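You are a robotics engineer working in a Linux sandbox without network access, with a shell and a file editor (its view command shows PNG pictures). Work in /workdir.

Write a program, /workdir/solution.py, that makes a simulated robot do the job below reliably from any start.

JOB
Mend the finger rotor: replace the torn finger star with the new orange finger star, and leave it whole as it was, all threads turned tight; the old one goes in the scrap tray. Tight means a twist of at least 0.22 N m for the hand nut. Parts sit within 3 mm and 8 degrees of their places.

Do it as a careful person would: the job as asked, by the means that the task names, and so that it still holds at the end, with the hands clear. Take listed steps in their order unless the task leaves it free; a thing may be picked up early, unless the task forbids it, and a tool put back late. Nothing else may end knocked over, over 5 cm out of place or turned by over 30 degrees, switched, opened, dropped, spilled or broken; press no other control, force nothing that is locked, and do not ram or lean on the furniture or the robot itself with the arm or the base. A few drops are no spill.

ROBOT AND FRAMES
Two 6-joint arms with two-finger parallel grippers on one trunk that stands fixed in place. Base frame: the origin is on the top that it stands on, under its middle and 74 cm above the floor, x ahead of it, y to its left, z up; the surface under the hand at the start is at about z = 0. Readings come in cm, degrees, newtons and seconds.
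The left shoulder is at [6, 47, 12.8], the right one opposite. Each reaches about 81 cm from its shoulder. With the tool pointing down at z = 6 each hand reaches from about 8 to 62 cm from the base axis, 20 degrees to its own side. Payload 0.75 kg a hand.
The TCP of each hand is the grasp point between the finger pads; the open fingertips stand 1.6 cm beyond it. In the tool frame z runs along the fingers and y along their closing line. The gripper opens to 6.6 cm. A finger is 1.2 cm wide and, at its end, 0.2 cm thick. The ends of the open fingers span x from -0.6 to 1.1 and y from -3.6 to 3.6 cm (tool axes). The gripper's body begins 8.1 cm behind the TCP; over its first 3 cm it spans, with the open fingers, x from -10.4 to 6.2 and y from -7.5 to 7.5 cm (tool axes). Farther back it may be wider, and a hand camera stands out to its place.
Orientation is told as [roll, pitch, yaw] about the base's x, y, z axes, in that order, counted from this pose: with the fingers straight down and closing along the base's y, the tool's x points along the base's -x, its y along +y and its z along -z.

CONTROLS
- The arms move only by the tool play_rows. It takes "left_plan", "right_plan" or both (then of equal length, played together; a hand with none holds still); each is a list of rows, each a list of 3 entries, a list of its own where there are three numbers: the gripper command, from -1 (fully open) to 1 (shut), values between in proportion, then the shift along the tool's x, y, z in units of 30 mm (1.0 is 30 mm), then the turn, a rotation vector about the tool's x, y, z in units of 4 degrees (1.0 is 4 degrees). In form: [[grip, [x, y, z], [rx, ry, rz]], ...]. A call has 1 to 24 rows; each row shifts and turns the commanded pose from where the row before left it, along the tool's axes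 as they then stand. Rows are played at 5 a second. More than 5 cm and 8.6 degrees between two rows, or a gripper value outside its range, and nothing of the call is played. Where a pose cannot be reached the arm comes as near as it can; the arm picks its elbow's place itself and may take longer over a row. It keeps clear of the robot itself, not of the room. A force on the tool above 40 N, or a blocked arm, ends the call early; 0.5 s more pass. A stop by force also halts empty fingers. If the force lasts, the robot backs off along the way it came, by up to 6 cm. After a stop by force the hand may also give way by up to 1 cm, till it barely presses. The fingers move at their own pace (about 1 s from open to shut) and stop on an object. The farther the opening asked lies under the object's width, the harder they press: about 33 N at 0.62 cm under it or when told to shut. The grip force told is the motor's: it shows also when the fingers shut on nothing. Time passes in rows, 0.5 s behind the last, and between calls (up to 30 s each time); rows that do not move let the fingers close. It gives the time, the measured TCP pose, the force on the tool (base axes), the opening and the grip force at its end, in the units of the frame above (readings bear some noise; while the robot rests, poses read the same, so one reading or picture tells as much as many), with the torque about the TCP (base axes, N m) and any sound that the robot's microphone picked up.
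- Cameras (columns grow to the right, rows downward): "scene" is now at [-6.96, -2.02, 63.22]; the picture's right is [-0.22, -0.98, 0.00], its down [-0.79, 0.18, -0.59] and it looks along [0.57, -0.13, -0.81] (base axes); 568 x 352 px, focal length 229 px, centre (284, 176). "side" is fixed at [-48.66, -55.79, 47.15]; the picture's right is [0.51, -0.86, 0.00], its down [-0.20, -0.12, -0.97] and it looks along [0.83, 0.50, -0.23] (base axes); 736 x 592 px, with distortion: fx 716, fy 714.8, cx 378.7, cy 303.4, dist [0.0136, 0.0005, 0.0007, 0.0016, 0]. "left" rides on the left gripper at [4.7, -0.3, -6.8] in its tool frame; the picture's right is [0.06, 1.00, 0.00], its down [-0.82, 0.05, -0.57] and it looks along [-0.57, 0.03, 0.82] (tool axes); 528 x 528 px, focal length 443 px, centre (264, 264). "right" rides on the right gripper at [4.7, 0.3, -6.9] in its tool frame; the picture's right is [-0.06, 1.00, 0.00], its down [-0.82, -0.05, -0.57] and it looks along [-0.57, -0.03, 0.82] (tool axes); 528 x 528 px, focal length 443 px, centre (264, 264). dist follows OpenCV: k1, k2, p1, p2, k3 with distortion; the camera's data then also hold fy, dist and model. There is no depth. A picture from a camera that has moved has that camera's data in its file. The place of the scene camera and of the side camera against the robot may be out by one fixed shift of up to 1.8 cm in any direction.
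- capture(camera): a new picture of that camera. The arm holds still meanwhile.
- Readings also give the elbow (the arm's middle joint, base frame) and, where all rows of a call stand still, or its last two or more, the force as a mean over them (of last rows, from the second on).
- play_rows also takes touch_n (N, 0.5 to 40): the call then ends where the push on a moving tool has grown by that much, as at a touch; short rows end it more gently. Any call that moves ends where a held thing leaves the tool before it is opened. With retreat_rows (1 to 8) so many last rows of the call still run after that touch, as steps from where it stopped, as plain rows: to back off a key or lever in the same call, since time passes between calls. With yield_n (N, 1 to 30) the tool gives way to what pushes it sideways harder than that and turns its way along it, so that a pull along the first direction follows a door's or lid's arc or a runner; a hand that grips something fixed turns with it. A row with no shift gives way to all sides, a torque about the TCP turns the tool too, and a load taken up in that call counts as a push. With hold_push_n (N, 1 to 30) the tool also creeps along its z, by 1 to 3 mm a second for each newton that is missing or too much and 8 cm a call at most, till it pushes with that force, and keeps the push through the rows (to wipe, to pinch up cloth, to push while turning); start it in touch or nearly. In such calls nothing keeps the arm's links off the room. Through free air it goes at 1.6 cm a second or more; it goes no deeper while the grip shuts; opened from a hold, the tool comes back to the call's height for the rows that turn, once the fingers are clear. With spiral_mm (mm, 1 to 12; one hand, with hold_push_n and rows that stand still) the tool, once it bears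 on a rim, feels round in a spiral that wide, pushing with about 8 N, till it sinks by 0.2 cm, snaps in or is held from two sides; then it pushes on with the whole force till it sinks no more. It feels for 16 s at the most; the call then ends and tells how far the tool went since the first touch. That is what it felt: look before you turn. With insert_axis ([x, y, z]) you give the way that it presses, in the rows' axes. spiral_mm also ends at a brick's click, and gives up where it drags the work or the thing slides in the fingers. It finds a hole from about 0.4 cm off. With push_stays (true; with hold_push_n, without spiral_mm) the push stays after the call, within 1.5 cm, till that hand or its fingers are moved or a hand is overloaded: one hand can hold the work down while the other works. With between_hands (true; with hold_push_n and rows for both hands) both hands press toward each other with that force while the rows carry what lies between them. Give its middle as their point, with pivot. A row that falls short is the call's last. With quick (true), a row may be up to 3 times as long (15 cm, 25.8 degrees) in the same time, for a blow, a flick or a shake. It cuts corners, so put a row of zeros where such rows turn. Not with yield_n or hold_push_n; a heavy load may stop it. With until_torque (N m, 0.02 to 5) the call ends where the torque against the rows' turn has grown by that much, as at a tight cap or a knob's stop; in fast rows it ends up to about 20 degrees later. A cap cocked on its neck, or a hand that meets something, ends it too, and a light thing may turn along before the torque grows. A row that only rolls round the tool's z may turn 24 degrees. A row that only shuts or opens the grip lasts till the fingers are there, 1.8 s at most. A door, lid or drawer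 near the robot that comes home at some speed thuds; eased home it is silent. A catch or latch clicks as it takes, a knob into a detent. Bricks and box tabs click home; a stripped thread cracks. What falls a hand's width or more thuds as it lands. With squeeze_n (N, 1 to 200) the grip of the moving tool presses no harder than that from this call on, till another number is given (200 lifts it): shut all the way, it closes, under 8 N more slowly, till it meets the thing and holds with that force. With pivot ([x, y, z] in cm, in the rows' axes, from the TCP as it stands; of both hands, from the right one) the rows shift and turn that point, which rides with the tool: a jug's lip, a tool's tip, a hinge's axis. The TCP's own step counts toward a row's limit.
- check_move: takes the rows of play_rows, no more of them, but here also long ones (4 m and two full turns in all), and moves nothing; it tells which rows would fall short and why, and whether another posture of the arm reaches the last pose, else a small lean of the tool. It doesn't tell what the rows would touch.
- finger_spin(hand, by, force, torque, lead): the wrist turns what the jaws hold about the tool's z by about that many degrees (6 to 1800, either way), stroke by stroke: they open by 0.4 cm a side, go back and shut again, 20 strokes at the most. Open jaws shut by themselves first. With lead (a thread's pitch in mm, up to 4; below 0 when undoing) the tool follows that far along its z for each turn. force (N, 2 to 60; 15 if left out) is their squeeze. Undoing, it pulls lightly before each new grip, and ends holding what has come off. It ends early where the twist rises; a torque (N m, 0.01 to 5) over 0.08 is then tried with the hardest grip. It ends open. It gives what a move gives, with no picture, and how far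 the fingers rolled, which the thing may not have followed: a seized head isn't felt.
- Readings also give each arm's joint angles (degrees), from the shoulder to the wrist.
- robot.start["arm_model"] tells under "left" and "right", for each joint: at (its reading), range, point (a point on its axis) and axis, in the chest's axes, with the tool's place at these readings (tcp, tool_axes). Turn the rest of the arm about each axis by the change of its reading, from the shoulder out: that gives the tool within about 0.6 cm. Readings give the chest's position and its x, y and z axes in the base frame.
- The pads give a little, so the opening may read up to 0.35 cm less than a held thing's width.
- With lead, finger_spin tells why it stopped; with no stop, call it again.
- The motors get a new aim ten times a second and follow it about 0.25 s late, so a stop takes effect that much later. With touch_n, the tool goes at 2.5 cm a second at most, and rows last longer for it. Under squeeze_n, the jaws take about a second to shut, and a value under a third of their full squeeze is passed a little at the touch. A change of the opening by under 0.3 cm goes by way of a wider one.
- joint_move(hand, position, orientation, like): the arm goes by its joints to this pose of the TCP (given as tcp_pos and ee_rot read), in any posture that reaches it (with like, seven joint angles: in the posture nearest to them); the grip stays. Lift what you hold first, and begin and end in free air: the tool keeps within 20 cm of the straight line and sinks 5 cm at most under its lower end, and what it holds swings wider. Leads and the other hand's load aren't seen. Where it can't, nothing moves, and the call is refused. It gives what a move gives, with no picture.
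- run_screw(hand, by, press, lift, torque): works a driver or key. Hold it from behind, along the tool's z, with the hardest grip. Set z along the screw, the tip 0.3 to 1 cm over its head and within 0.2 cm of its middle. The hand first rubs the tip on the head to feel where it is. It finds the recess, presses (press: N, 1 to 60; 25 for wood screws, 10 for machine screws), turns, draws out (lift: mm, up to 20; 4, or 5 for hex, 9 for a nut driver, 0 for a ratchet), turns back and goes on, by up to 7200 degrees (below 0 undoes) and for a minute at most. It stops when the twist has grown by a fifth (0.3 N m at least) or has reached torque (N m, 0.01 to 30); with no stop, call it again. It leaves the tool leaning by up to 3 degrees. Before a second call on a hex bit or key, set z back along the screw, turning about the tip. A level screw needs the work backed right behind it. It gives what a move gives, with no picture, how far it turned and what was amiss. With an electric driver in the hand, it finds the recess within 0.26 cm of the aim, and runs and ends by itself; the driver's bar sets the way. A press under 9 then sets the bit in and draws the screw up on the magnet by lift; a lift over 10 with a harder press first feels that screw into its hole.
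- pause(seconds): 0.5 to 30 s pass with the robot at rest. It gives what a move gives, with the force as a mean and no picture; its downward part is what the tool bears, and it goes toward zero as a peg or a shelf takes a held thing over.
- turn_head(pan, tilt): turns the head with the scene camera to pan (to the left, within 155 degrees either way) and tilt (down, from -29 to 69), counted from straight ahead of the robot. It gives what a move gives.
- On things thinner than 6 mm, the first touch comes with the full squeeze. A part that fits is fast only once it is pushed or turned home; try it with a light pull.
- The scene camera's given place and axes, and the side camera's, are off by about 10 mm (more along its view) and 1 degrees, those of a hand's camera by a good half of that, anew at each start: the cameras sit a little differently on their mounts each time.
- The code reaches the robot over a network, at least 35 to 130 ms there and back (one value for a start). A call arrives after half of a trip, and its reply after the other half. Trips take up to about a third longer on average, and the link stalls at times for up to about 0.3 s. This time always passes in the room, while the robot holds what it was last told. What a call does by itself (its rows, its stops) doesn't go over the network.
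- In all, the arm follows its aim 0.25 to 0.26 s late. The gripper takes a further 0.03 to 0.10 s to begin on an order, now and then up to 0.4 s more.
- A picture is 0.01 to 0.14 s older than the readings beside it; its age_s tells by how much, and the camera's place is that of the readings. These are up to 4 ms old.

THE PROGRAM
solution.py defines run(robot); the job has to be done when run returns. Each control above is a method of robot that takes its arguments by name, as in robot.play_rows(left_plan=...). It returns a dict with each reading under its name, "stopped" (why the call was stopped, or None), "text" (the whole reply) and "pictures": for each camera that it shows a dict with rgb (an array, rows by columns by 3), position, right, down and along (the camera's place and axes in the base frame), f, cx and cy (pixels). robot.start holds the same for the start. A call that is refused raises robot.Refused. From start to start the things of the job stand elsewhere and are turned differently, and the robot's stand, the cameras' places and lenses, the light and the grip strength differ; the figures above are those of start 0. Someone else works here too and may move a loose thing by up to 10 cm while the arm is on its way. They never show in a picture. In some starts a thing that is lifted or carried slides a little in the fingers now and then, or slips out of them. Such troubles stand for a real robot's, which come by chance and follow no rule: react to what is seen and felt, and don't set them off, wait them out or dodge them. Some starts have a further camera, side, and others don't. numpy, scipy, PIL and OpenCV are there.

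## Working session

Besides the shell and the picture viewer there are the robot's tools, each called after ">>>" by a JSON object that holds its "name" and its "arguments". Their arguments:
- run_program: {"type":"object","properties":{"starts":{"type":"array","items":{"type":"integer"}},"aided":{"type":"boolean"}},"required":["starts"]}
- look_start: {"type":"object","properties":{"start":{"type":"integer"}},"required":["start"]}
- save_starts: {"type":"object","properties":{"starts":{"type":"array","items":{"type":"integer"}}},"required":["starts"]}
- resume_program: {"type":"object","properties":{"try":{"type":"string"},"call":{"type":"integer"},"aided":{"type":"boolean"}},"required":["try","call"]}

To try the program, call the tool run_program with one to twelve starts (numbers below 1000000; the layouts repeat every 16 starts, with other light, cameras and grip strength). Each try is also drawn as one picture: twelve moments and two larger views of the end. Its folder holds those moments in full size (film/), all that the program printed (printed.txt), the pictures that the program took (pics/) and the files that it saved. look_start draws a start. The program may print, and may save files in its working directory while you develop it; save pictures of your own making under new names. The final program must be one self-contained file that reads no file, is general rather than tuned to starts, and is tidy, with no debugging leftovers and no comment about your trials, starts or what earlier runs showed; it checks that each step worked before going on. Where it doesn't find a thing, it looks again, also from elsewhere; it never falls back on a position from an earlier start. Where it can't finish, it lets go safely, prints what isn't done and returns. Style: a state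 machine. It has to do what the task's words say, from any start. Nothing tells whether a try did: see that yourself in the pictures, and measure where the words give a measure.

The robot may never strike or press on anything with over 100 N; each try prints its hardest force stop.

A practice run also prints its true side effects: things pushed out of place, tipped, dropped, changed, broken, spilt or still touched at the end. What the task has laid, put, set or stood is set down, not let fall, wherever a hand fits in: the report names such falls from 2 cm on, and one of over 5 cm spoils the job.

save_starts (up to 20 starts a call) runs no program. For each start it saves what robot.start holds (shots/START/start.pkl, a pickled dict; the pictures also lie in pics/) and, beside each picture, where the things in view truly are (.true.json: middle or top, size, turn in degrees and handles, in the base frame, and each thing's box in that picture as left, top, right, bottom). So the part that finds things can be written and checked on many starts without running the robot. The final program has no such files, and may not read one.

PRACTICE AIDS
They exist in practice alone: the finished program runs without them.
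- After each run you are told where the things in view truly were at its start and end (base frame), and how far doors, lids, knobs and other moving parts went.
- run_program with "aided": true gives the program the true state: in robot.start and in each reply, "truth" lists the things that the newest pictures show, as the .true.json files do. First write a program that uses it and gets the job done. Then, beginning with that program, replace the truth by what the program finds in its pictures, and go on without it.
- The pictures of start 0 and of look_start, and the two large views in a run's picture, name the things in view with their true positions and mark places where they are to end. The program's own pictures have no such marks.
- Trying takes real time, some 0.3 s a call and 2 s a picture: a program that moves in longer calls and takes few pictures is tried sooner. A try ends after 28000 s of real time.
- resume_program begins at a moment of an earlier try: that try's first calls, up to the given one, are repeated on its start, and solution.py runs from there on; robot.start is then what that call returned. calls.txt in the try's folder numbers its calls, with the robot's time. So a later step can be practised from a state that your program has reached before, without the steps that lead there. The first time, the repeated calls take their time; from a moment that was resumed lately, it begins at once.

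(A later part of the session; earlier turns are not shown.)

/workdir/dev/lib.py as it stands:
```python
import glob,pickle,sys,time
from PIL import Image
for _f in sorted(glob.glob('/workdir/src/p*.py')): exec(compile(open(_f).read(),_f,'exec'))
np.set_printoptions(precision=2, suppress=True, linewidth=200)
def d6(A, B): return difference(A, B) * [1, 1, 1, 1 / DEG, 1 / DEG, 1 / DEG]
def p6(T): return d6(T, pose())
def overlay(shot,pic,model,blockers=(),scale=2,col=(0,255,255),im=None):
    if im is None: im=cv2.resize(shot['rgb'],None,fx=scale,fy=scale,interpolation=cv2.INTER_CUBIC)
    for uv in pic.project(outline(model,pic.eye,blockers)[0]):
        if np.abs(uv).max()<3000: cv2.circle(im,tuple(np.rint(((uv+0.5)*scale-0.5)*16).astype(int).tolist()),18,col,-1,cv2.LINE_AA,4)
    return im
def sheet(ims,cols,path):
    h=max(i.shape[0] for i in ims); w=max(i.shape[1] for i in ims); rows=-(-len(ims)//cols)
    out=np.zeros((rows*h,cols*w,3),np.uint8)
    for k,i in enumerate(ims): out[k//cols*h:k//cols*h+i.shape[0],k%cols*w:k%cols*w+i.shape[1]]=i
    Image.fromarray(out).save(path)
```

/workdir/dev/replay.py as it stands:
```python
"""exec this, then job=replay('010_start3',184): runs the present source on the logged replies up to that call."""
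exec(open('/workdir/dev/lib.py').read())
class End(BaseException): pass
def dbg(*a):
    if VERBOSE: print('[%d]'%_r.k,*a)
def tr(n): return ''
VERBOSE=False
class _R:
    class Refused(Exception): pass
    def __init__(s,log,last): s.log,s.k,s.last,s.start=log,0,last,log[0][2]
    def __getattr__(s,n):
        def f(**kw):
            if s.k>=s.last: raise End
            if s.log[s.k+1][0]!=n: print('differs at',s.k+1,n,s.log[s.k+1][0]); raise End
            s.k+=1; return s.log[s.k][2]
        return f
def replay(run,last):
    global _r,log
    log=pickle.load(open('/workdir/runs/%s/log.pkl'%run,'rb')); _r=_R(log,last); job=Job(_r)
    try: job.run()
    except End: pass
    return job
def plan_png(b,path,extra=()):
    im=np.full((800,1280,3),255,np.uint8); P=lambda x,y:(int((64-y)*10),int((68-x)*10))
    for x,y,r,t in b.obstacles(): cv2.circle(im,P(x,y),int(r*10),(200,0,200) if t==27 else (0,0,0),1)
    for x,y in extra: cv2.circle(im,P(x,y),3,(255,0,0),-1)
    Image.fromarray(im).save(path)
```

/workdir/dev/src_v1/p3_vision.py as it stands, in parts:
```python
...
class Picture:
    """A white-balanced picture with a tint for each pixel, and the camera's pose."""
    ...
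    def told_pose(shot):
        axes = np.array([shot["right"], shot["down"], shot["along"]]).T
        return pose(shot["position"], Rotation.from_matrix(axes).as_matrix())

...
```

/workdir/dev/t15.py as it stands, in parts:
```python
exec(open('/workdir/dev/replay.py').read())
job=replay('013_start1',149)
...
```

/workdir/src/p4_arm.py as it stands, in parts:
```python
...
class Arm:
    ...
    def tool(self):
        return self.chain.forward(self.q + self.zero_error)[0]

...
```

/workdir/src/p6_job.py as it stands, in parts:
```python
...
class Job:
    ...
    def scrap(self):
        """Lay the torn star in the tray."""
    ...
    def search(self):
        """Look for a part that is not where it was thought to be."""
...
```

```bash
cd /workdir; python3 - <<'E'
import pickle
for s in (0,1,3,4,5,6,7,8,9,10,11):
    log=pickle.load(open(f'runs/013_start{s}/log.pkl','rb'))
    out=[]
    for k,(n,kw,r) in enumerate(log):
        for t in r.get('truth',[]):
            if t['name']=='hand nut' and n in('capture','start'): out.append((k,t['centre'],t['yaw']))
    print(s,out[0],out[-1])
E
grep -n 'STATE tighten' runs/013_start7/notes.txt; tail -32 runs/013_start7/notes.txt | cut -c1-200; grep -v '   \. ' runs/013_start7/notes.txt | grep 'nut' | cut -c1-200
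```

```text
0 (0, [23.5, 5.0, 19.5], -90.0) (364, [23.5, 5.0, 19.5], -13.0)
1 (0, [23.5, 5.0, 19.5], -90.0) (376, [23.5, 5.0, 19.5], -12.0)
3 (0, [23.5, 0.0, 19.5], -90.0) (403, [23.5, 0.0, 19.5], -13.0)
4 (0, [23.5, 5.0, 19.5], -90.0) (383, [23.5, 5.0, 19.5], -13.0)
5 (0, [23.5, 5.0, 19.5], -90.0) (403, [23.5, 5.0, 19.5], -11.0)
6 (0, [23.5, 5.0, 19.5], -90.0) (374, [23.5, 5.0, 19.5], -12.0)
7 (0, [23.5, 5.0, 19.5], -90.0) (390, [23.5, 5.0, 19.5], -72.0)
8 (0, [23.5, 5.0, 19.5], -90.0) (367, [23.5, 5.0, 19.5], -13.0)
9 (0, [23.5, 5.0, 19.5], -90.0) (423, [23.5, 5.0, 19.5], -14.0)
10 (0, [23.5, 5.0, 19.5], -90.0) (377, [23.5, 5.0, 19.5], -14.0)
11 (0, [23.5, 5.0, 19.5], -90.0) (396, [23.5, 5.0, 19.5], -13.0)
407:[333] STATE tighten hand nut left
[365]    .  l 1  t 556.0 [23.84, 5.06, 21.08] [-1.4, -1.7, 130.9] F [-1.4, 5.0, -2.8] T [-0.2, -0.01, -0.03] w 5.77 0.1  ['stops so far: 1, the hardest at 42 N']
[366]    .  l 13  t 559.1 [23.87, 4.93, 20.93] [0.8, -1.9, 69.4] F [-4.7, 12.0, -5.3] T [-0.26, -0.03, -0.02] w 5.77 0.1  ['stops so far: 1, the hardest at 42 N']
[367]    .  l 2  t 560.1 [23.87, 5.08, 21.13] [-0.3, -0.8, 70.1] F [6.0, -13.6, 5.0] T [0.22, 0.12, 0.0] w 5.77 0.0  ['stops so far: 1, the hardest at 42 N']
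[368]    .  l 1  t 561.8 [23.72, 5.1, 21.11] [-0.2, -0.6, 70.0] F [3.5, -8.0, 0.5] T [0.15, 0.19, 0.04] w 3.98 25.7  ['stops so far: 1, the hardest at 42 N']
[369]    .  l 3  t 562.9 [23.72, 5.09, 21.12] [-0.2, -0.6, 70.3] F [-5.0, 13.5, -0.2] T [-0.22, 0.17, -0.13] w 3.98 25.6  ['stops so far: 1, the hardest at 42 N']
[370]    .  l 24 {'until_torque': 0.15} t 569.5 [23.66, 5.23, 21.06] [1.0, 0.2, -23.8] F [-3.3, 6.3, 8.0] T [-0.18, -0.03, 0.09] w 3.98 25.9  ['stops so far: 1, the hardest at 42 N']
[371]    .  l 24 {'until_torque': 0.15} t 574.8 [23.84, 5.32, 21.01] [-0.2, 1.2, -118.4] F [-6.7, 16.1, 0.3] T [-0.39, -0.48, 0.05] w 3.98 26.0  ['stops so far: 1, the hardest at 42 N']
[372]    .  l 24 {'until_torque': 0.15} t 580.2 [23.88, 5.13, 20.97] [-1.0, -0.1, 146.7] F [0.4, 0.4, 7.8] T [0.52, 0.11, 0.06] w 3.98 26.0  ['stops so far: 1, the hardest at 42 N']
[373]    .  l 4 {'until_torque': 0.15} t 581.5 [23.86, 5.1, 20.96] [-0.9, -0.4, 130.8] F [2.1, -5.3, 14.9] T [0.26, 0.31, 0.06] w 3.98 25.9  ['stops so far: 1, the hardest at 42 N']
[374]    .  l 1  t 583.3 [23.86, 5.1, 20.97] [-0.9, -0.4, 130.7] F [-1.4, 4.1, -2.3] T [-0.16, -0.03, -0.02] w 5.77 0.0  ['stops so far: 1, the hardest at 42 N']
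[375]    .  l 13  t 586.5 [23.87, 5.0, 20.84] [-0.2, -0.8, 69.7] F [1.1, 0.6, 2.5] T [0.18, 0.14, 0.01] w 5.77 0.0  ['stops so far: 1, the hardest at 42 N']
[376]    .  l 2  t 587.4 [23.81, 5.08, 20.89] [-0.1, -1.0, 70.3] F [-4.2, 10.8, -6.0] T [-0.28, -0.03, -0.03] w 5.77 0.1  ['stops so far: 1, the hardest at 42 N']
[377]    .  l 1  t 589.1 [23.74, 5.1, 21.04] [0.1, -1.0, 70.2] F [-5.2, 9.3, -0.3] T [-0.33, -0.12, 0.0] w 3.98 26.1  ['stops so far: 1, the hardest at 42 N']
[378]    .  l 3  t 590.2 [23.74, 5.1, 21.04] [0.1, -1.0, 70.2] F [-6.2, 10.3, -0.7] T [-0.44, -0.56, -0.05] w 3.98 26.0  ['stops so far: 1, the hardest at 42 N']
[379]    .  l 24 {'until_torque': 0.15} t 596.0 [23.68, 5.2, 20.98] [1.4, 0.6, -23.7] F [-1.4, 2.2, 5.8] T [0.1, -0.15, 0.05] w 3.98 25.7  ['stops so far: 1, the hardest at 42 N']
[380]    .  l 24 {'until_torque': 0.15} t 601.3 [23.79, 5.27, 20.98] [-0.7, 1.5, -118.6] F [-6.4, 12.1, 0.0] T [-0.36, -0.46, 0.04] w 3.98 25.1  ['stops so far: 1, the hardest at 42 N']
[381]    .  l 24 {'until_torque': 0.15} t 602.3 [23.81, 5.3, 20.99] [-0.8, 1.5, -121.0] F [-0.9, 3.0, -0.8] T [-0.25, -0.02, -0.31] w 4.0 26.5 STOP stopped in row 3 (left hand): the torque grew by the
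[382]    .  l 1  t 603.1 [23.8, 5.3, 20.99] [-0.8, 1.5, -120.9] F [1.2, -3.3, 2.7] T [0.45, 0.22, 0.05] w 3.98 25.6  ['stops so far: 1, the hardest at 42 N']
[383]    .  l 3  t 604.2 [23.8, 5.3, 20.99] [-0.8, 1.5, -120.8] F [1.3, -3.7, 2.8] T [0.29, 0.05, 0.04] w 3.98 26.0  ['stops so far: 1, the hardest at 42 N']
[384]    .  l 1  t 605.0 [23.8, 5.3, 20.99] [-0.8, 1.5, -120.8] F [-5.7, 11.7, -5.2] T [-0.51, -0.32, 0.32] w 3.98 26.2  ['stops so far: 1, the hardest at 42 N']
[385]    .  l 3  t 606.1 [23.81, 5.3, 21.0] [-0.8, 1.5, -120.8] F [-6.8, 11.4, -4.7] T [-0.54, -0.3, 0.34] w 3.98 26.3  ['stops so far: 1, the hardest at 42 N']
[386]    .  l 1  t 606.9 [23.81, 5.3, 20.99] [-0.8, 1.5, -121.0] F [2.9, -8.3, 11.6] T [0.26, 0.05, 0.69] w 3.98 25.5  ['stops so far: 1, the hardest at 42 N']
[387]    .  l 3  t 608.0 [23.81, 5.3, 20.99] [-0.8, 1.5, -121.1] F [3.0, -8.5, 9.9] T [0.32, 0.05, 0.68] w 3.98 26.7  ['stops so far: 1, the hardest at 42 N']
[387] wound up to 0.68 counted 18.40
[388]    .  l 1  t 609.8 [23.81, 5.3, 21.0] [-0.8, 1.5, -121.1] F [-1.9, 3.9, -2.3] T [-0.22, -0.06, 0.01] w 5.8 0.1  ['stops so far: 1, the hardest at 42 N']
[389]    .  l 4  t 611.1 [23.87, 5.23, 24.48] [-0.6, 1.3, -123.5] F [-5.7, 13.6, -7.9] T [-0.29, -0.08, -0.02] w 5.8 0.0  ['stops so far: 1, the hardest at 42 N']
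[390] on shaft hand nut q 0.61 61 [-0.02 -0.02 18.4   0.69 -0.22 17.73]
[390] STATE choose hand nut left
[390] STATE finish hand nut left
[391]    .  l 24  t 616.7 [28.91, 40.06, 27.76] [0.5, -0.1, -21.0] F [7.3, -3.0, 3.9] T [-0.05, -0.3, -0.04] w 5.8 0.0  ['stops so far: 1, the hardest at 42 N']
[392]    .  l 6  t 618.4 [29.92, 47.29, 28.05] [0.5, 0.6, 0.4] F [-6.3, -0.7, -7.0] T [0.0, -0.24, -0.01] w 5.8 0.0  ['stops so far: 1, the hardest at 42 N']
[392] real 1129 s, cpu 30 s
[26] STATE unscrew hand nut left
[30] on shaft hand nut q 0.55 52 [-0.01  0.01 18.44 -0.07 -1.17 -0.14]
[91] in hand hand nut q 0.35 34 [-0.08  0.56 -0.08  0.17  1.03 -4.25] tilt 0.5 [([23.4, 5.4, 22.5], 49.0, 12)]
[91] STATE deliver hand nut left
[91] STATE park hand nut left
[94] in hand hand nut q 0.35 33 [ 0.56 -0.06 -0.05  2.34 -0.48 -3.72] tilt 2.4 [([26.1, 22.3, 5.4], -56.0, 12)]
[99] on table hand nut ['0.87/87', '0.88/88'] [ 26.66  21.92   0.     0.24  -0.03 -25.33] [([26.6, 22.1, 1.2], -55.0, 0)]
[99] STATE choose hand nut left
[311] STATE pick_up hand nut left
[315] on table hand nut ['0.91/86', '0.91/86'] [ 26.68  21.9    0.02   0.29   0.01 -25.62] [([26.6, 22.1, 1.2], -55.0, 0)]
[317] on table hand nut ['0.88/83', '0.89/84'] [26.68 21.88  0.02  0.02 -0.01 34.22] [([26.6, 22.1, 1.2], -55.0, 0)]
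[323] in hand hand nut q 0.79 74 [ 0.05 -0.12  0.   -0.04  0.02  0.13] tilt 0.6 [([26.7, 22.2, 5.3], -55.0, 1)]
[323] STATE deliver hand nut left
[323] STATE screw_on hand nut left
[327] in hand hand nut q 0.73 69 [ 0.01  0.02 -0.01  0.17 -0.11 -0.03] tilt 0.8 [([23.5, 4.8, 22.1], 30.0, 1)]
[331] nut at [  0.     0.04  19.45   0.28   0.06 120.09]
[332] nut at [  -0.04    0.01   19.32   -1.06   -0.58 -169.91]
[333] STATE tighten hand nut left
[390] on shaft hand nut q 0.61 61 [-0.02 -0.02 18.4   0.69 -0.22 17.73]
[390] STATE choose hand nut left
[390] STATE finish hand nut left
```

```bash
cd /workdir; cat > dev/t16.py <<'E'
exec(open('/workdir/dev/lib.py').read())
import re
ims=[];ims2=[]
for s in (0,1,3,4,5,6,7,8,9,10,11):
    log=pickle.load(open(f'runs/013_start{s}/log.pkl','rb'))
    notes=open(f'runs/013_start{s}/notes.txt').read()
    k=int(re.search(r'\[(\d+)\] map ',notes).group(1))
    shot=log[k][2]['pictures']['scene']; ims.append(shot['rgb'])
    k=int(re.search(r'STATE scrap.*?\[(\d+)\] in hand',notes,re.S).group(1))
    ims2.append(cv2.resize(log[k][2]['pictures']['right']['rgb'],None,fx=.6,fy=.6,interpolation=cv2.INTER_AREA))
sheet(ims,3,'v/a.png'); sheet(ims2,4,'v/b.png')
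E
python3 dev/t16.py
```

```text
(no output)
```

View /workdir/v/a.png

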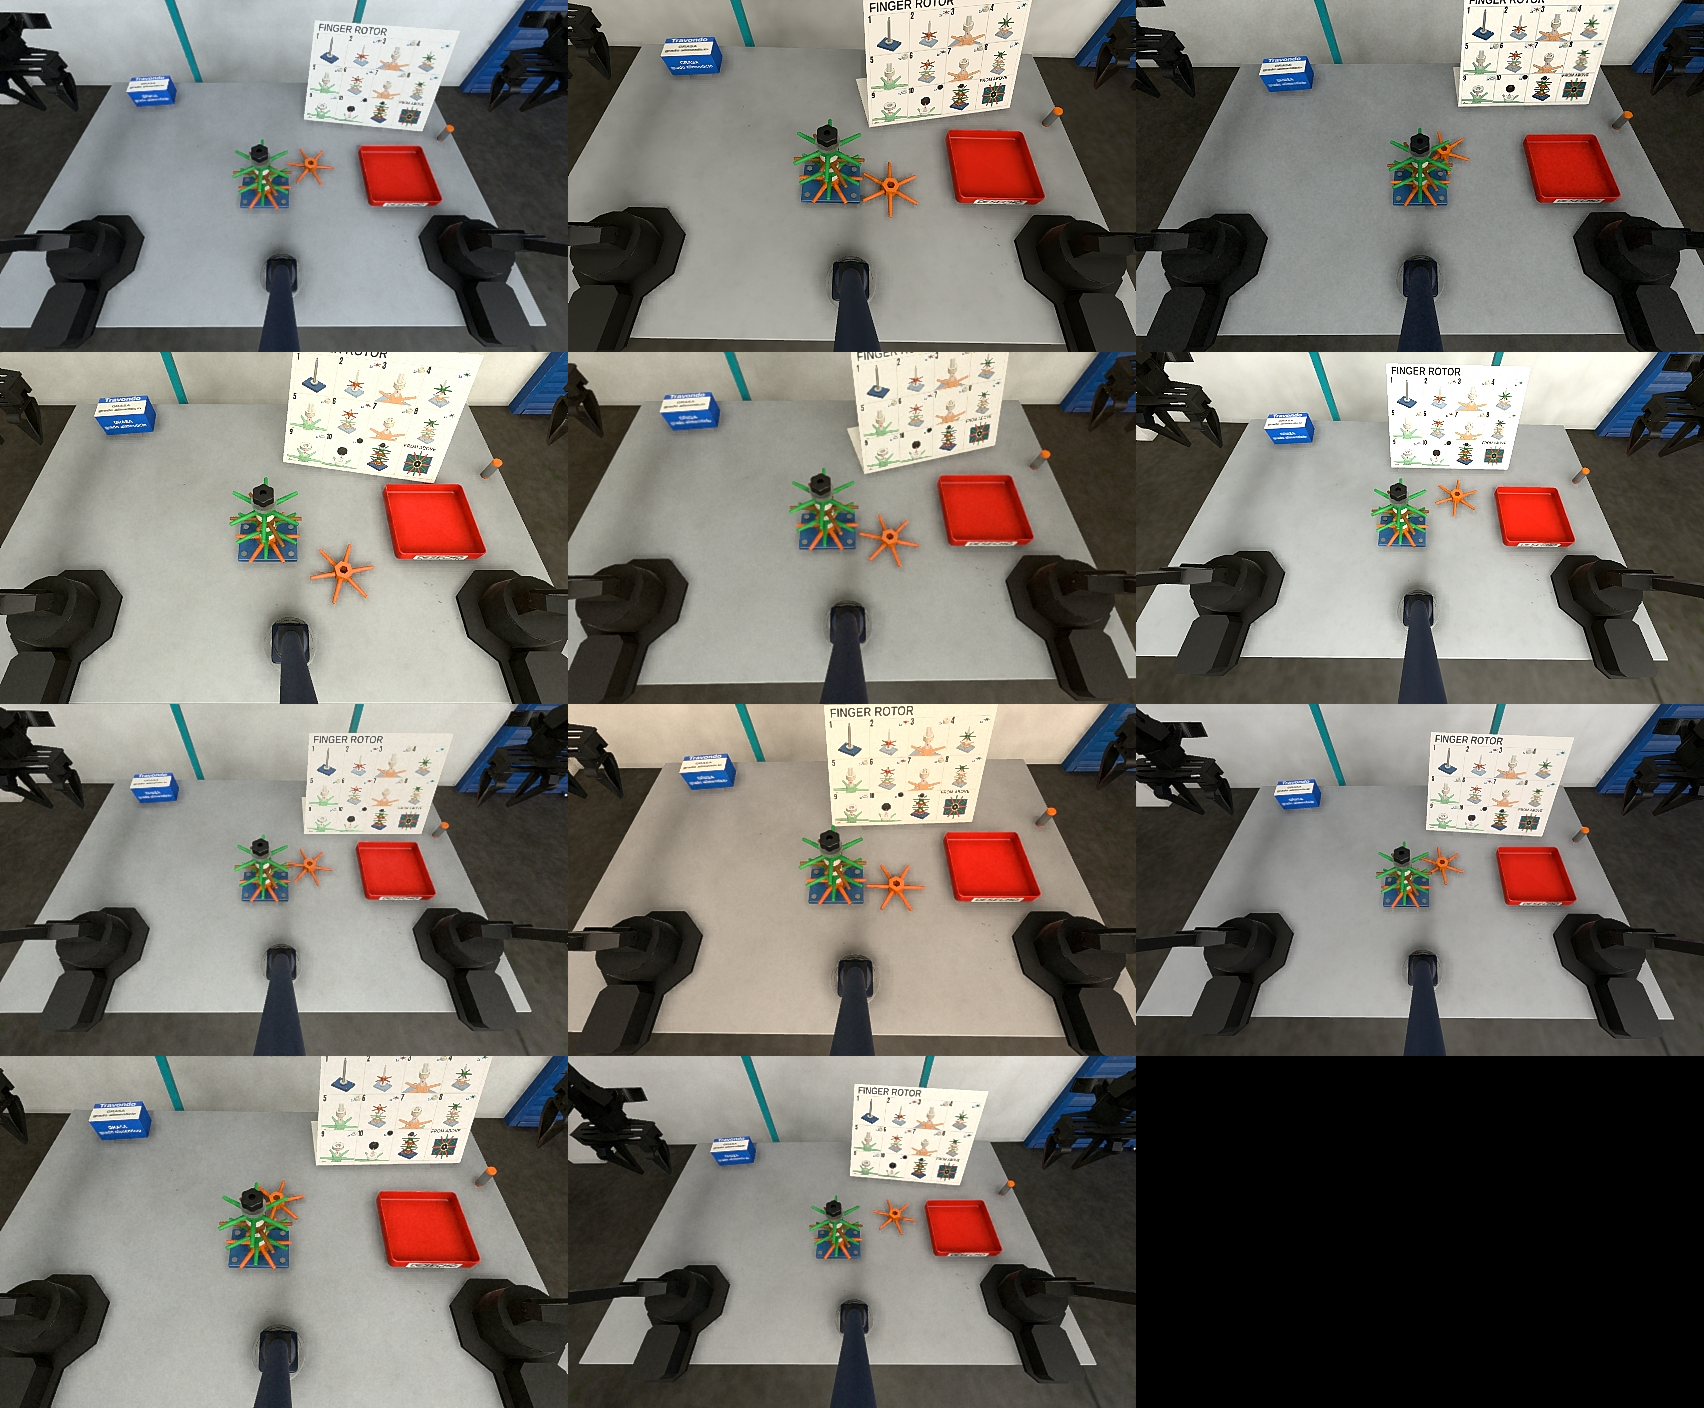

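View /workdir/v/b.png

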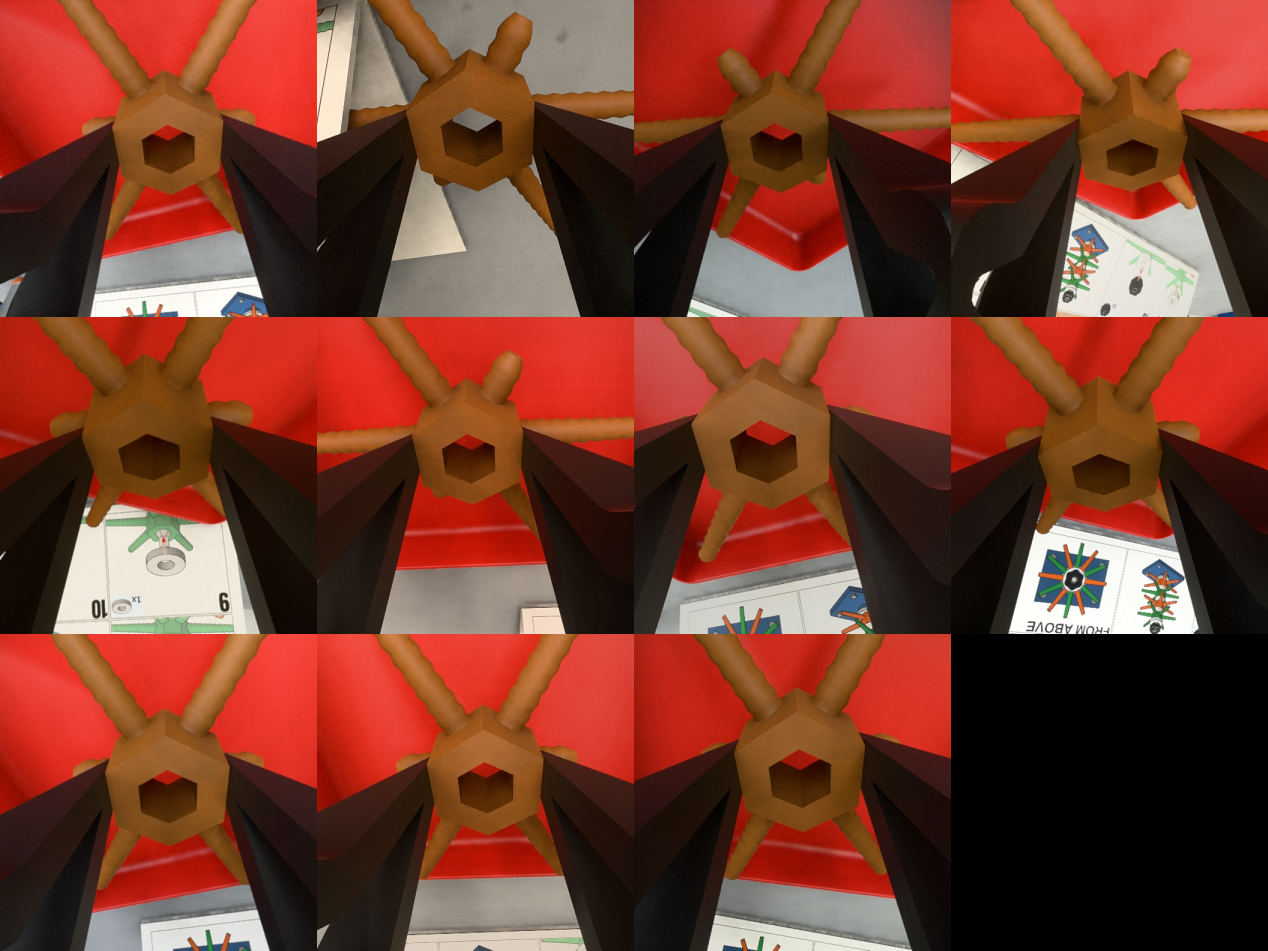

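```bash
cd /workdir; grep -n 'in hand' runs/013_start*/notes.txt | awk '{print}' | python3 -c "
import sys,re
for l in sys.stdin:
    m=re.search(r'start(\d+).*?\[(\d+)\] in hand (.*?) q ([\d.]+) (\d+) \[(.*?)\] tilt ([\d.]+) (.*)',l)
    d=[float(x) for x in m.group(6).split()]
    if float(m.group(4))<0.6 or max(map(abs,d[:3]))>0.3 or max(map(abs,d[3:5]))>3: print(m.group(1),m.group(2),m.group(3),m.group(4),m.group(5),d,m.group(7),m.group(8))
"; sed -n '/STATE take_off pressure/,/STATE take_off green/p' runs/013_start5/notes.txt | cut -c1-210; sed -n '/\[190\]/,/\[200\]/p' runs/013_start9/notes.txt | cut -c1-200;  sed -n '/\[331\]/,/\[334\] TR/p' runs/013_start9/notes.txt | cut -c1-200
```

```text
1 167 torn star 0.69 90 [0.17, 0.12, 0.38, 0.53, -0.45, -0.51] 0.3 [([39.8, -0.2, 5.2], -16.0, 0)]
1 177 torn star 0.63 78 [-0.43, -0.23, 0.09, -7.21, 13.48, -0.82] 13.6 [([29.7, -35.1, 7.9], -62.0, 15)]
11 207 new star 0.89 139 [-0.04, 0.07, -0.38, 1.89, 0.99, 0.06] 1.1 [([23.5, 5.3, 22.7], -150.0, 1)]
3 119 green star 0.83 102 [-0.07, 0.02, -0.43, 1.46, 0.47, 0.11] 1.2 [([23.4, 0.3, 22.3], -90.0, 1)]
6 150 torn star 0.73 104 [-0.0, 0.11, -0.63, 2.48, 0.13, 0.09] 4.1 [([11.7, -10.1, 2.5], -61.0, 4)]
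6 172 torn star 0.66 101 [-0.15, 0.0, -0.52, -0.02, 2.52, 0.13] 2.4 [([29.1, -35.1, 5.2], -91.0, 3)]
6 216 new star 0.87 125 [-0.05, 0.11, -0.45, 1.71, 0.58, 0.01] 1.1 [([23.4, 5.1, 22.3], -90.0, 1)]
6 314 hand nut 0.83 78 [-0.02, 0.02, -1.12, 0.33, 0.24, -0.12] 0.6 [([23.4, 4.7, 21.3], 90.0, 1)]
7 91 hand nut 0.35 34 [-0.08, 0.56, -0.08, 0.17, 1.03, -4.25] 0.5 [([23.4, 5.4, 22.5], 49.0, 12)]
7 94 hand nut 0.35 33 [0.56, -0.06, -0.05, 2.34, -0.48, -3.72] 2.4 [([26.1, 22.3, 5.4], -56.0, 12)]
9 88 hand nut 0.73 63 [-0.11, 0.01, -0.16, 0.54, 3.64, -3.98] 3.5 [([27.6, 21.8, 5.4], 10.0, 4)]
[93] STATE take_off pressure ring left
[94]    .  l 1  t 172.2 [26.9, 22.63, 7.97] [1.4, -0.9, -6.7] F [-0.9, 0.3, -5.7] T [-0.23, -0.09, 0.02] w 6.57 0.0  
[95]    .  l 4  t 173.7 [26.91, 22.63, 12.56] [1.2, -1.1, -6.7] F [0.1, -0.3, -6.0] T [-0.15, -0.24, -0.03] w 6.57 0.0  
[96]    .  l 9  t 176.1 [23.97, 5.33, 24.04] [2.1, 0.8, -33.9] F [-5.6, 13.2, -7.9] T [-0.2, -0.16, 0.03] w 6.57 0.0  
[97] rotor q 0.91 355 [ 0.06 -0.02  0.03  0.08 -0.05 -0.01]
[97] on shaft pressure ring q 0.97 86 [ 0.06 -0.02 17.44  0.03  0.12  0.01]
[98]    .  l 6  t 178.3 [23.99, 5.28, 19.07] [2.5, 0.8, -34.2] F [6.3, -13.8, 3.9] T [0.24, 0.17, -0.02] w 6.57 0.2  
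[99]    .  l 1  t 180.0 [23.98, 5.3, 19.07] [2.5, 0.8, -34.2] F [5.3, -13.0, 2.8] T [0.24, 0.1, 0.01] w 4.39 32.6  
[100]    .  l 6  t 181.8 [23.93, 5.29, 22.86] [2.3, 0.5, -34.1] F [-4.8, 12.4, -7.1] T [-0.26, -0.1, -0.03] w 4.39 33.2  
[101] in hand pressure ring q 0.99 78 [ 0.08 -0.04 -0.01  0.61  0.43  0.11] tilt 0.4 [([23.6, 5.0, 21.7], -93.0, 0)]
[101] STATE deliver pressure ring left
[101] STATE park pressure ring left
[102]    .  l 10  t 185.7 [15.22, 22.17, 11.18] [1.3, -1.7, 10.3] F [3.2, -9.2, 0.3] T [0.22, 0.13, -0.02] w 4.39 32.9  
[103]    .  l 4  t 187.1 [14.88, 22.37, 5.96] [1.7, -1.7, 9.7] F [0.3, -0.7, 3.3] T [0.25, 0.07, 0.01] w 4.39 32.9  
[104] in hand pressure ring q 0.80 63 [-0.01 -0.   -0.01 -0.15 -0.23 -0.01] tilt 0.6 [([14.4, 21.9, 4.7], -49.0, 1)]
[105]    .  l 5  t 188.9 [14.97, 22.44, 2.17] [2.0, -0.9, 9.6] F [-1.2, -1.5, 7.6] T [0.29, -0.01, 0.0] w 4.32 30.1  
[106]    .  l 3  t 190.1 [14.93, 22.43, 2.01] [1.8, -0.8, 9.7] F [-1.3, 0.5, 20.9] T [0.34, 0.16, 0.02] w 4.32 30.3  
[107]    .  l 2  t 191.1 [14.93, 22.4, 1.98] [1.8, -1.2, 9.7] F [-4.4, 12.1, 21.8] T [0.34, 0.25, 0.04] w 4.32 30.5  
[108]    .  l 2  t 192.2 [15.03, 22.17, 1.86] [1.6, -1.2, 9.7] F [-7.0, 14.3, 23.2] T [0.34, 0.24, 0.05] w 4.32 30.2  
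[109]    .  l 1  t 193.1 [14.92, 22.63, 1.61] [3.3, -1.1, 9.6] F [1.9, 0.3, 2.2] T [0.2, 0.12, 0.03] w 5.35 0.0 STOP stopped in row 1 (left hand): the force on the tool passed its limit at 57 N (the readings ar
[110]    .  l 4  t 194.5 [15.2, 22.19, 7.62] [1.6, -1.0, 10.3] F [-0.5, -0.1, -6.3] T [-0.27, -0.01, -0.01] w 6.6 0.0  ['stops so far: 1, the hardest at 57 N']
[111] on table pressure ring ['0.94/84', '0.94/83'] [14.9  21.79 -0.08 -0.38 -0.1  44.62] [([14.4, 21.7, 0.5], -53.0, 0)]
[111] STATE choose pressure ring left
[111] STATE take_off green star left
[190] on table new star ['0.92/166', '0.92/166', '0.22/45'] [33.25 -6.16  0.01  0.2   0.03 38.66] [([33.5, -6.4, 1.2], -112.0, 0)]
[191]    .  l 3  t 310.6 [32.92, -6.89, 3.18] [0.1, -17.6, -78.7] F [0.4, -2.5, 6.4] T [0.27, 0.12, -0.06] w 5.62 0.0  
[192]    .  l 2  t 311.6 [32.93, -6.89, 3.22] [-0.1, -17.2, -78.7] F [-3.1, 3.6, 1.7] T [0.18, 0.07, -0.01] w 5.62 0.0  
[193]    .  l 2  t 312.6 [33.06, -7.11, 3.52] [0.0, -17.5, -78.8] F [-5.8, 11.8, -0.7] T [-0.1, -0.03, 0.02] w 5.62 0.0  
[194]    .  l 2  t 313.6 [33.04, -7.06, 3.31] [0.0, -17.4, -78.8] F [5.9, -12.9, -0.6] T [0.09, -0.03, 0.02] w 5.62 0.0  
[195]    .  l 2  t 314.6 [32.94, -6.85, 3.18] [0.0, -17.0, -79.2] F [8.3, -16.3, 0.3] T [-0.1, -0.06, -0.04] w 5.62 0.0  
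[196]    .  l 2  t 315.6 [32.91, -6.86, 3.46] [-0.2, -16.9, -79.0] F [-2.4, 4.4, -4.2] T [-0.2, -0.16, 0.02] w 5.62 0.0  
[197]    .  l 1  t 316.8 [32.97, -6.85, 3.51] [0.0, -16.9, -79.1] F [0.7, 0.4, -0.2] T [-0.07, 0.02, 0.05] w 3.52 27.2  
[198]    .  l 3  t 318.1 [32.94, -6.79, 3.53] [0.0, -17.1, -78.8] F [11.5, -17.7, -0.2] T [0.06, 0.04, -0.09] w 3.52 27.0  
[199]    .  l 3  t 319.2 [33.22, -7.27, 4.78] [0.1, -18.1, -78.5] F [-8.0, 14.9, -2.0] T [-0.21, -0.22, 0.04] w 3.52 27.3  
[200]    .  l 4  t 320.7 [33.47, -7.4, 7.66] [0.0, -17.6, -78.4] F [-1.9, 3.0, -5.0] T [-0.27, -0.13, 0.05] w 1.89 0.1  
[331] on table hand nut ['0.87/82', '0.87/82'] [ 27.05  21.97  -0.02   0.07  -0.08 -15.8 ] [([27.6, 21.8, 1.2], 14.0, 0)]
[332]    .  l 3  t 490.5 [27.17, 21.01, 2.5] [-2.0, -2.3, -13.8] F [0.6, -1.2, 3.8] T [0.26, 0.18, -0.03] w 5.7 0.1  
[333]    .  l 1  t 492.2 [27.17, 21.06, 2.43] [-1.9, -2.2, -13.6] F [-2.5, 1.5, 7.3] T [-0.01, -0.04, 0.0] w 4.1 27.2  
[334]    .  l 5  t 494.4 [27.22, 21.08, 6.57] [-1.8, -2.4, -13.5] F [-1.9, 1.9, -1.7] T [-0.23, -0.15, 0.0] w 0.0 21.0 STOP stopped in row 5 (left hand): the held thing left the tool; the commanded po
[334] TROUBLE the left arm was stopped in row 5 (left hand): the held thing left the tool; the commanded pose is now the measured one
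```

```bash
cd /workdir; for s in 0 1 3 4 6 7 8 9 10 11; do echo == $s; sed -n '/STATE park pressure/,/STATE take_off green/p' runs/013_start$s/notes.txt | sed -n '3,12p' | grep -v STATE | sed 's/   \.  //' | cut -c1-130; done | grep -v 'w 6.6\|on table'
```

```text
== 0
[105] l 3  t 184.7 [14.8, 23.9, 6.42] [0.0, -0.4, -62.5] F [0.2, -0.2, 3.9] T [0.22, 0.13, 0.0] w 4.37 32.6  
[106] in hand pressure ring q 0.75 60 [ 0.01 -0.02 -0.02 -0.25 -0.26  0.15] tilt 0.8 [([15.0, 23.9, 4.9], -124.0, 1)]
[107] l 5  t 186.3 [14.75, 24.07, 2.33] [-0.1, 0.3, -62.5] F [0.5, -1.6, 4.6] T [0.25, 0.04, -0.01] w 4.37 32.3  
[108] l 3  t 187.7 [14.79, 24.04, 1.99] [-0.1, 0.4, -62.0] F [-2.1, 3.1, 12.4] T [0.3, 0.03, -0.03] w 4.37 32.3  
[109] l 1  t 189.5 [14.77, 24.04, 2.0] [0.0, 0.4, -62.0] F [0.6, 1.8, -0.2] T [-0.14, 0.0, 0.05] w 6.58 0.0  
[110] l 4  t 190.8 [14.73, 23.97, 7.72] [-0.1, -0.1, -62.1] F [0.6, -1.3, -7.9] T [-0.22, -0.12, -0.04] w 6.58 0.0  
== 1
[101] l 4  t 185.3 [13.69, 20.95, 5.99] [-2.2, 1.1, 19.1] F [1.0, -0.3, 4.4] T [0.24, 0.13, 0.04] w 4.35 31.6  
[102] in hand pressure ring q 0.85 67 [-0.01 -0.   -0.    0.01  0.   -0.08] tilt 0.4 [([14.6, 21.8, 4.6], -48.0, 0)]
[103] l 5  t 187.1 [13.7, 21.04, 2.4] [-2.3, 1.0, 19.0] F [0.7, -1.4, 4.6] T [0.22, 0.06, -0.03] w 4.35 31.6  
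[104] l 3  t 188.3 [13.76, 21.05, 1.86] [-2.2, 1.3, 19.0] F [-3.8, 3.9, 11.0] T [-0.06, -0.13, -0.03] w 4.35 32.4  
[105] l 1  t 189.6 [13.66, 21.55, 1.75] [-0.8, 1.3, 18.9] F [-5.0, 9.7, 21.2] T [-0.27, -0.11, -0.03] w 6.33 0.0  
[106] l 4  t 191.0 [13.86, 20.9, 7.38] [-2.7, 1.2, 18.9] F [0.8, 0.1, -6.2] T [-0.21, -0.04, 0.04] w 6.57 0.0  
== 3
[105] l 2  t 184.8 [15.12, 20.61, 6.34] [0.4, -2.7, -60.1] F [0.0, -0.1, 5.0] T [0.27, 0.14, 0.05] w 4.42 32.5  
[106] in hand pressure ring q 0.78 62 [ 0.01 -0.03 -0.02 -0.4   0.01  0.  ] tilt 1.4 [([15.0, 20.7, 5.1], -89.0, 1)]
[107] l 6  t 186.7 [14.92, 20.59, 2.22] [0.8, -1.5, -59.7] F [0.8, 0.1, 4.3] T [0.19, 0.07, 0.03] w 4.42 33.1  
[108] l 3  t 187.9 [14.85, 20.59, 1.8] [0.5, -1.0, -59.7] F [-0.9, 1.3, 7.4] T [0.36, 0.0, 0.0] w 4.4 32.6  
[109] l 1  t 190.4 [14.85, 20.63, 1.8] [0.4, -0.9, -59.8] F [1.3, -2.3, 0.4] T [0.2, 0.11, 0.0] w 6.59 0.0  
[110] l 4  t 191.8 [14.85, 20.55, 7.44] [0.8, -2.1, -59.7] F [0.5, -1.6, -7.7] T [-0.28, -0.02, 0.05] w 6.59 0.1  
== 4
[104] l 4  t 183.2 [14.7, 21.21, 6.19] [-0.2, 0.0, 26.8] F [0.4, -1.7, 4.1] T [0.22, 0.09, 0.01] w 4.4 29.0  
[105] in hand pressure ring q 0.77 62 [-0.   -0.   -0.    0.12 -0.18 -0.02] tilt 0.6 [([15.2, 21.6, 4.8], -34.0, 0)]
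[106] l 5  t 184.8 [14.75, 21.26, 2.45] [0.0, 0.4, 26.7] F [-0.1, -1.5, 4.6] T [0.23, 0.06, -0.01] w 4.4 29.2  
[107] l 3  t 186.0 [14.69, 21.4, 1.91] [-0.2, 0.0, 26.8] F [0.4, -1.4, 5.0] T [0.22, 0.11, 0.04] w 4.4 28.7  
== 6
[100] l 3  t 182.1 [36.7, 17.16, 6.67] [-3.3, -1.3, -44.7] F [0.8, -0.3, 3.0] T [0.16, 0.12, -0.04] w 4.4 32.2  
[101] in hand pressure ring q 0.76 62 [-0.01  0.    0.01  0.15  0.01  0.07] tilt 0.2 [([37.1, 17.3, 5.0], -74.0, 0)]
[102] l 5  t 183.8 [36.49, 17.38, 2.63] [-3.1, -1.4, -44.0] F [1.5, -1.3, 3.7] T [0.12, 0.17, 0.0] w 4.4 31.9  
[103] l 3  t 185.0 [36.71, 17.19, 2.25] [-3.1, -2.0, -44.0] F [-1.9, 2.0, 1.9] T [0.21, 0.16, -0.03] w 4.4 32.0  
== 7
[111] l 4  t 198.8 [14.19, 21.16, 6.2] [-0.3, 0.3, -149.5] F [0.4, -1.2, 4.5] T [0.26, 0.14, 0.01] w 4.42 26.2  
[112] in hand pressure ring q 1.00 82 [ 0.    0.   -0.   -0.1   0.19 -0.01] tilt 0.1 [([13.8, 21.0, 4.5], -177.0, 0)]
[113] l 5  t 200.4 [14.22, 21.4, 2.44] [-0.6, 0.5, -149.8] F [0.9, -1.5, 4.6] T [0.28, 0.09, 0.04] w 4.42 25.7  
[114] l 2  t 201.4 [14.27, 21.38, 2.17] [-0.5, 0.2, -149.6] F [-0.8, -0.7, 12.8] T [0.24, 0.03, -0.09] w 4.39 25.9  
== 8
[102] l 3  t 185.0 [14.86, 23.82, 6.62] [-1.6, -1.3, -135.8] F [1.2, -0.3, 4.4] T [0.16, 0.06, 0.03] w 4.37 30.6  
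[103] in hand pressure ring q 0.99 80 [-0.01 -0.01 -0.01 -0.24  0.3   0.01] tilt 0.9 [([14.4, 22.9, 4.9], -161.0, 1)]
[104] l 5  t 186.7 [14.88, 23.9, 2.76] [-2.4, -0.7, -135.2] F [0.5, -0.8, 3.7] T [0.16, 0.13, -0.03] w 4.37 30.7  
[105] l 3  t 187.8 [15.02, 23.96, 2.26] [-2.0, -0.4, -135.8] F [-0.8, -1.2, 8.6] T [0.22, 0.21, 0.04] w 4.37 30.4  
[106] l 1  t 189.0 [14.98, 24.0, 2.14] [-2.0, -0.4, -135.8] F [0.3, -0.7, 5.1] T [0.17, 0.08, 0.03] w 6.55 0.1  
[107] l 4  t 190.3 [14.98, 24.01, 8.0] [-1.9, -0.8, -135.5] F [-0.1, -1.7, -6.4] T [-0.16, -0.13, -0.03] w 6.55 0.1  
== 9
[104] l 4  t 187.2 [14.82, 20.91, 6.32] [-3.9, -0.7, 16.3] F [0.6, -0.8, 5.0] T [0.28, 0.03, -0.03] w 4.37 25.6  
[105] in hand pressure ring q 0.86 69 [-0.02 -0.02 -0.02  0.13 -0.91  0.06] tilt 1.3 [([15.4, 21.9, 4.8], -51.0, 1)]
[106] l 5  t 189.0 [14.99, 21.01, 2.3] [-2.9, 0.1, 16.5] F [-0.7, -0.4, 3.4] T [0.28, 0.05, -0.04] w 4.37 25.2  
[107] l 3  t 190.2 [14.96, 20.97, 1.96] [-3.0, 0.1, 16.6] F [2.0, 0.6, 18.6] T [0.42, 0.19, -0.02] w 4.37 25.5  
[108] l 1  t 191.4 [14.85, 20.95, 1.75] [-3.0, 0.1, 16.6] F [1.6, -0.2, 8.2] T [0.35, 0.11, 0.01] w 6.56 0.1  
[109] l 4  t 192.8 [14.89, 20.98, 7.72] [-3.2, 0.1, 17.0] F [0.0, -1.0, -7.3] T [-0.24, -0.03, 0.02] w 6.58 0.1  
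== 10
[100] l 11  t 181.2 [14.36, 22.24, 9.72] [-2.5, -1.5, 16.3] F [3.4, -7.0, 0.5] T [0.19, 0.11, 0.01] w 4.32 29.2  
[101] l 3  t 182.4 [14.26, 22.43, 6.17] [-1.3, -1.2, 15.7] F [-0.8, -1.1, 3.4] T [0.23, 0.06, -0.03] w 4.32 29.3  
[102] in hand pressure ring q 0.73 58 [-0.   -0.   -0.01  0.1  -0.17  0.04] tilt 0.3 [([14.3, 22.9, 4.8], -53.0, 0)]
[103] l 5  t 184.1 [14.31, 22.51, 2.35] [-1.1, -0.8, 16.4] F [0.3, -1.7, 4.9] T [0.2, 0.11, -0.02] w 4.32 28.8  
[104] l 3  t 185.3 [14.35, 22.55, 1.85] [-1.1, -1.2, 15.7] F [1.3, -1.0, 3.3] T [0.18, 0.1, 0.04] w 4.32 28.6  
== 11
[102] l 3  t 188.4 [36.71, 18.23, 6.1] [0.0, 0.6, -46.8] F [1.0, -0.3, 3.5] T [0.21, 0.12, 0.0] w 4.37 32.4  
[103] in hand pressure ring q 0.73 58 [ 0.02 -0.01 -0.02 -0.1  -0.3   0.  ] tilt 0.2 [([36.9, 17.9, 4.6], -109.0, 0)]
[104] l 5  t 190.2 [36.34, 18.6, 2.11] [-0.3, 1.1, -47.3] F [1.7, -1.4, 4.3] T [0.17, 0.13, -0.03] w 4.37 32.7  
[105] l 3  t 191.4 [36.41, 18.51, 1.94] [0.0, 1.0, -46.7] F [-8.8, 7.7, 4.4] T [0.15, 0.13, 0.06] w 4.37 32.7  
[106] l 1  t 193.5 [36.43, 18.49, 1.94] [0.0, 0.9, -46.7] F [0.8, 0.1, 1.0] T [0.17, 0.13, 0.0] w 6.55 0.1  
[107] l 4  t 194.9 [36.45, 18.44, 7.0] [-0.3, 1.0, -47.1] F [-1.7, -0.2, -6.2] T [-0.12, -0.19, 0.02] w 6.55 0.0  
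```

```bash
cd /workdir; cp -r src dev/src_v2; cat > dev/t17.py <<'E'
exec(open('/workdir/dev/replay.py').read())
import re
out={}
for s in (0,1,3,4,5,6,7,8,9,10,11):
    run=f'013_start{s}'; notes=open(f'runs/{run}/notes.txt').read()
    k=int(re.search(r'STATE scrap.*?\[(\d+)\] in hand',notes,re.S).group(1))
    k0=int(re.search(r'\[(\d+)\] map ',notes).group(1))
    job=replay(run,k); a=job.right
    shot=log[k][2]['pictures']['right']; sc=log[k0][2]['pictures']['scene']
    out[s]=dict(shot=shot,camera=a.tool@a.mount,tool=a.tool,opening=a.opening,carried=a.carried,tray=job.bench.tray,scene=sc,scene_cam=job.scene_error@Picture.told_pose(sc),truth=log[0][2]['truth'],rotor=job.bench.rotor)
pickle.dump(out,open('dev/hover.pkl','wb'))
E
time python3 dev/t17.py 2>&1 | grep -v Warn | tail -5
```

```text
real	3m25.445s
user	3m36.737s
sys	0m4.714s
```

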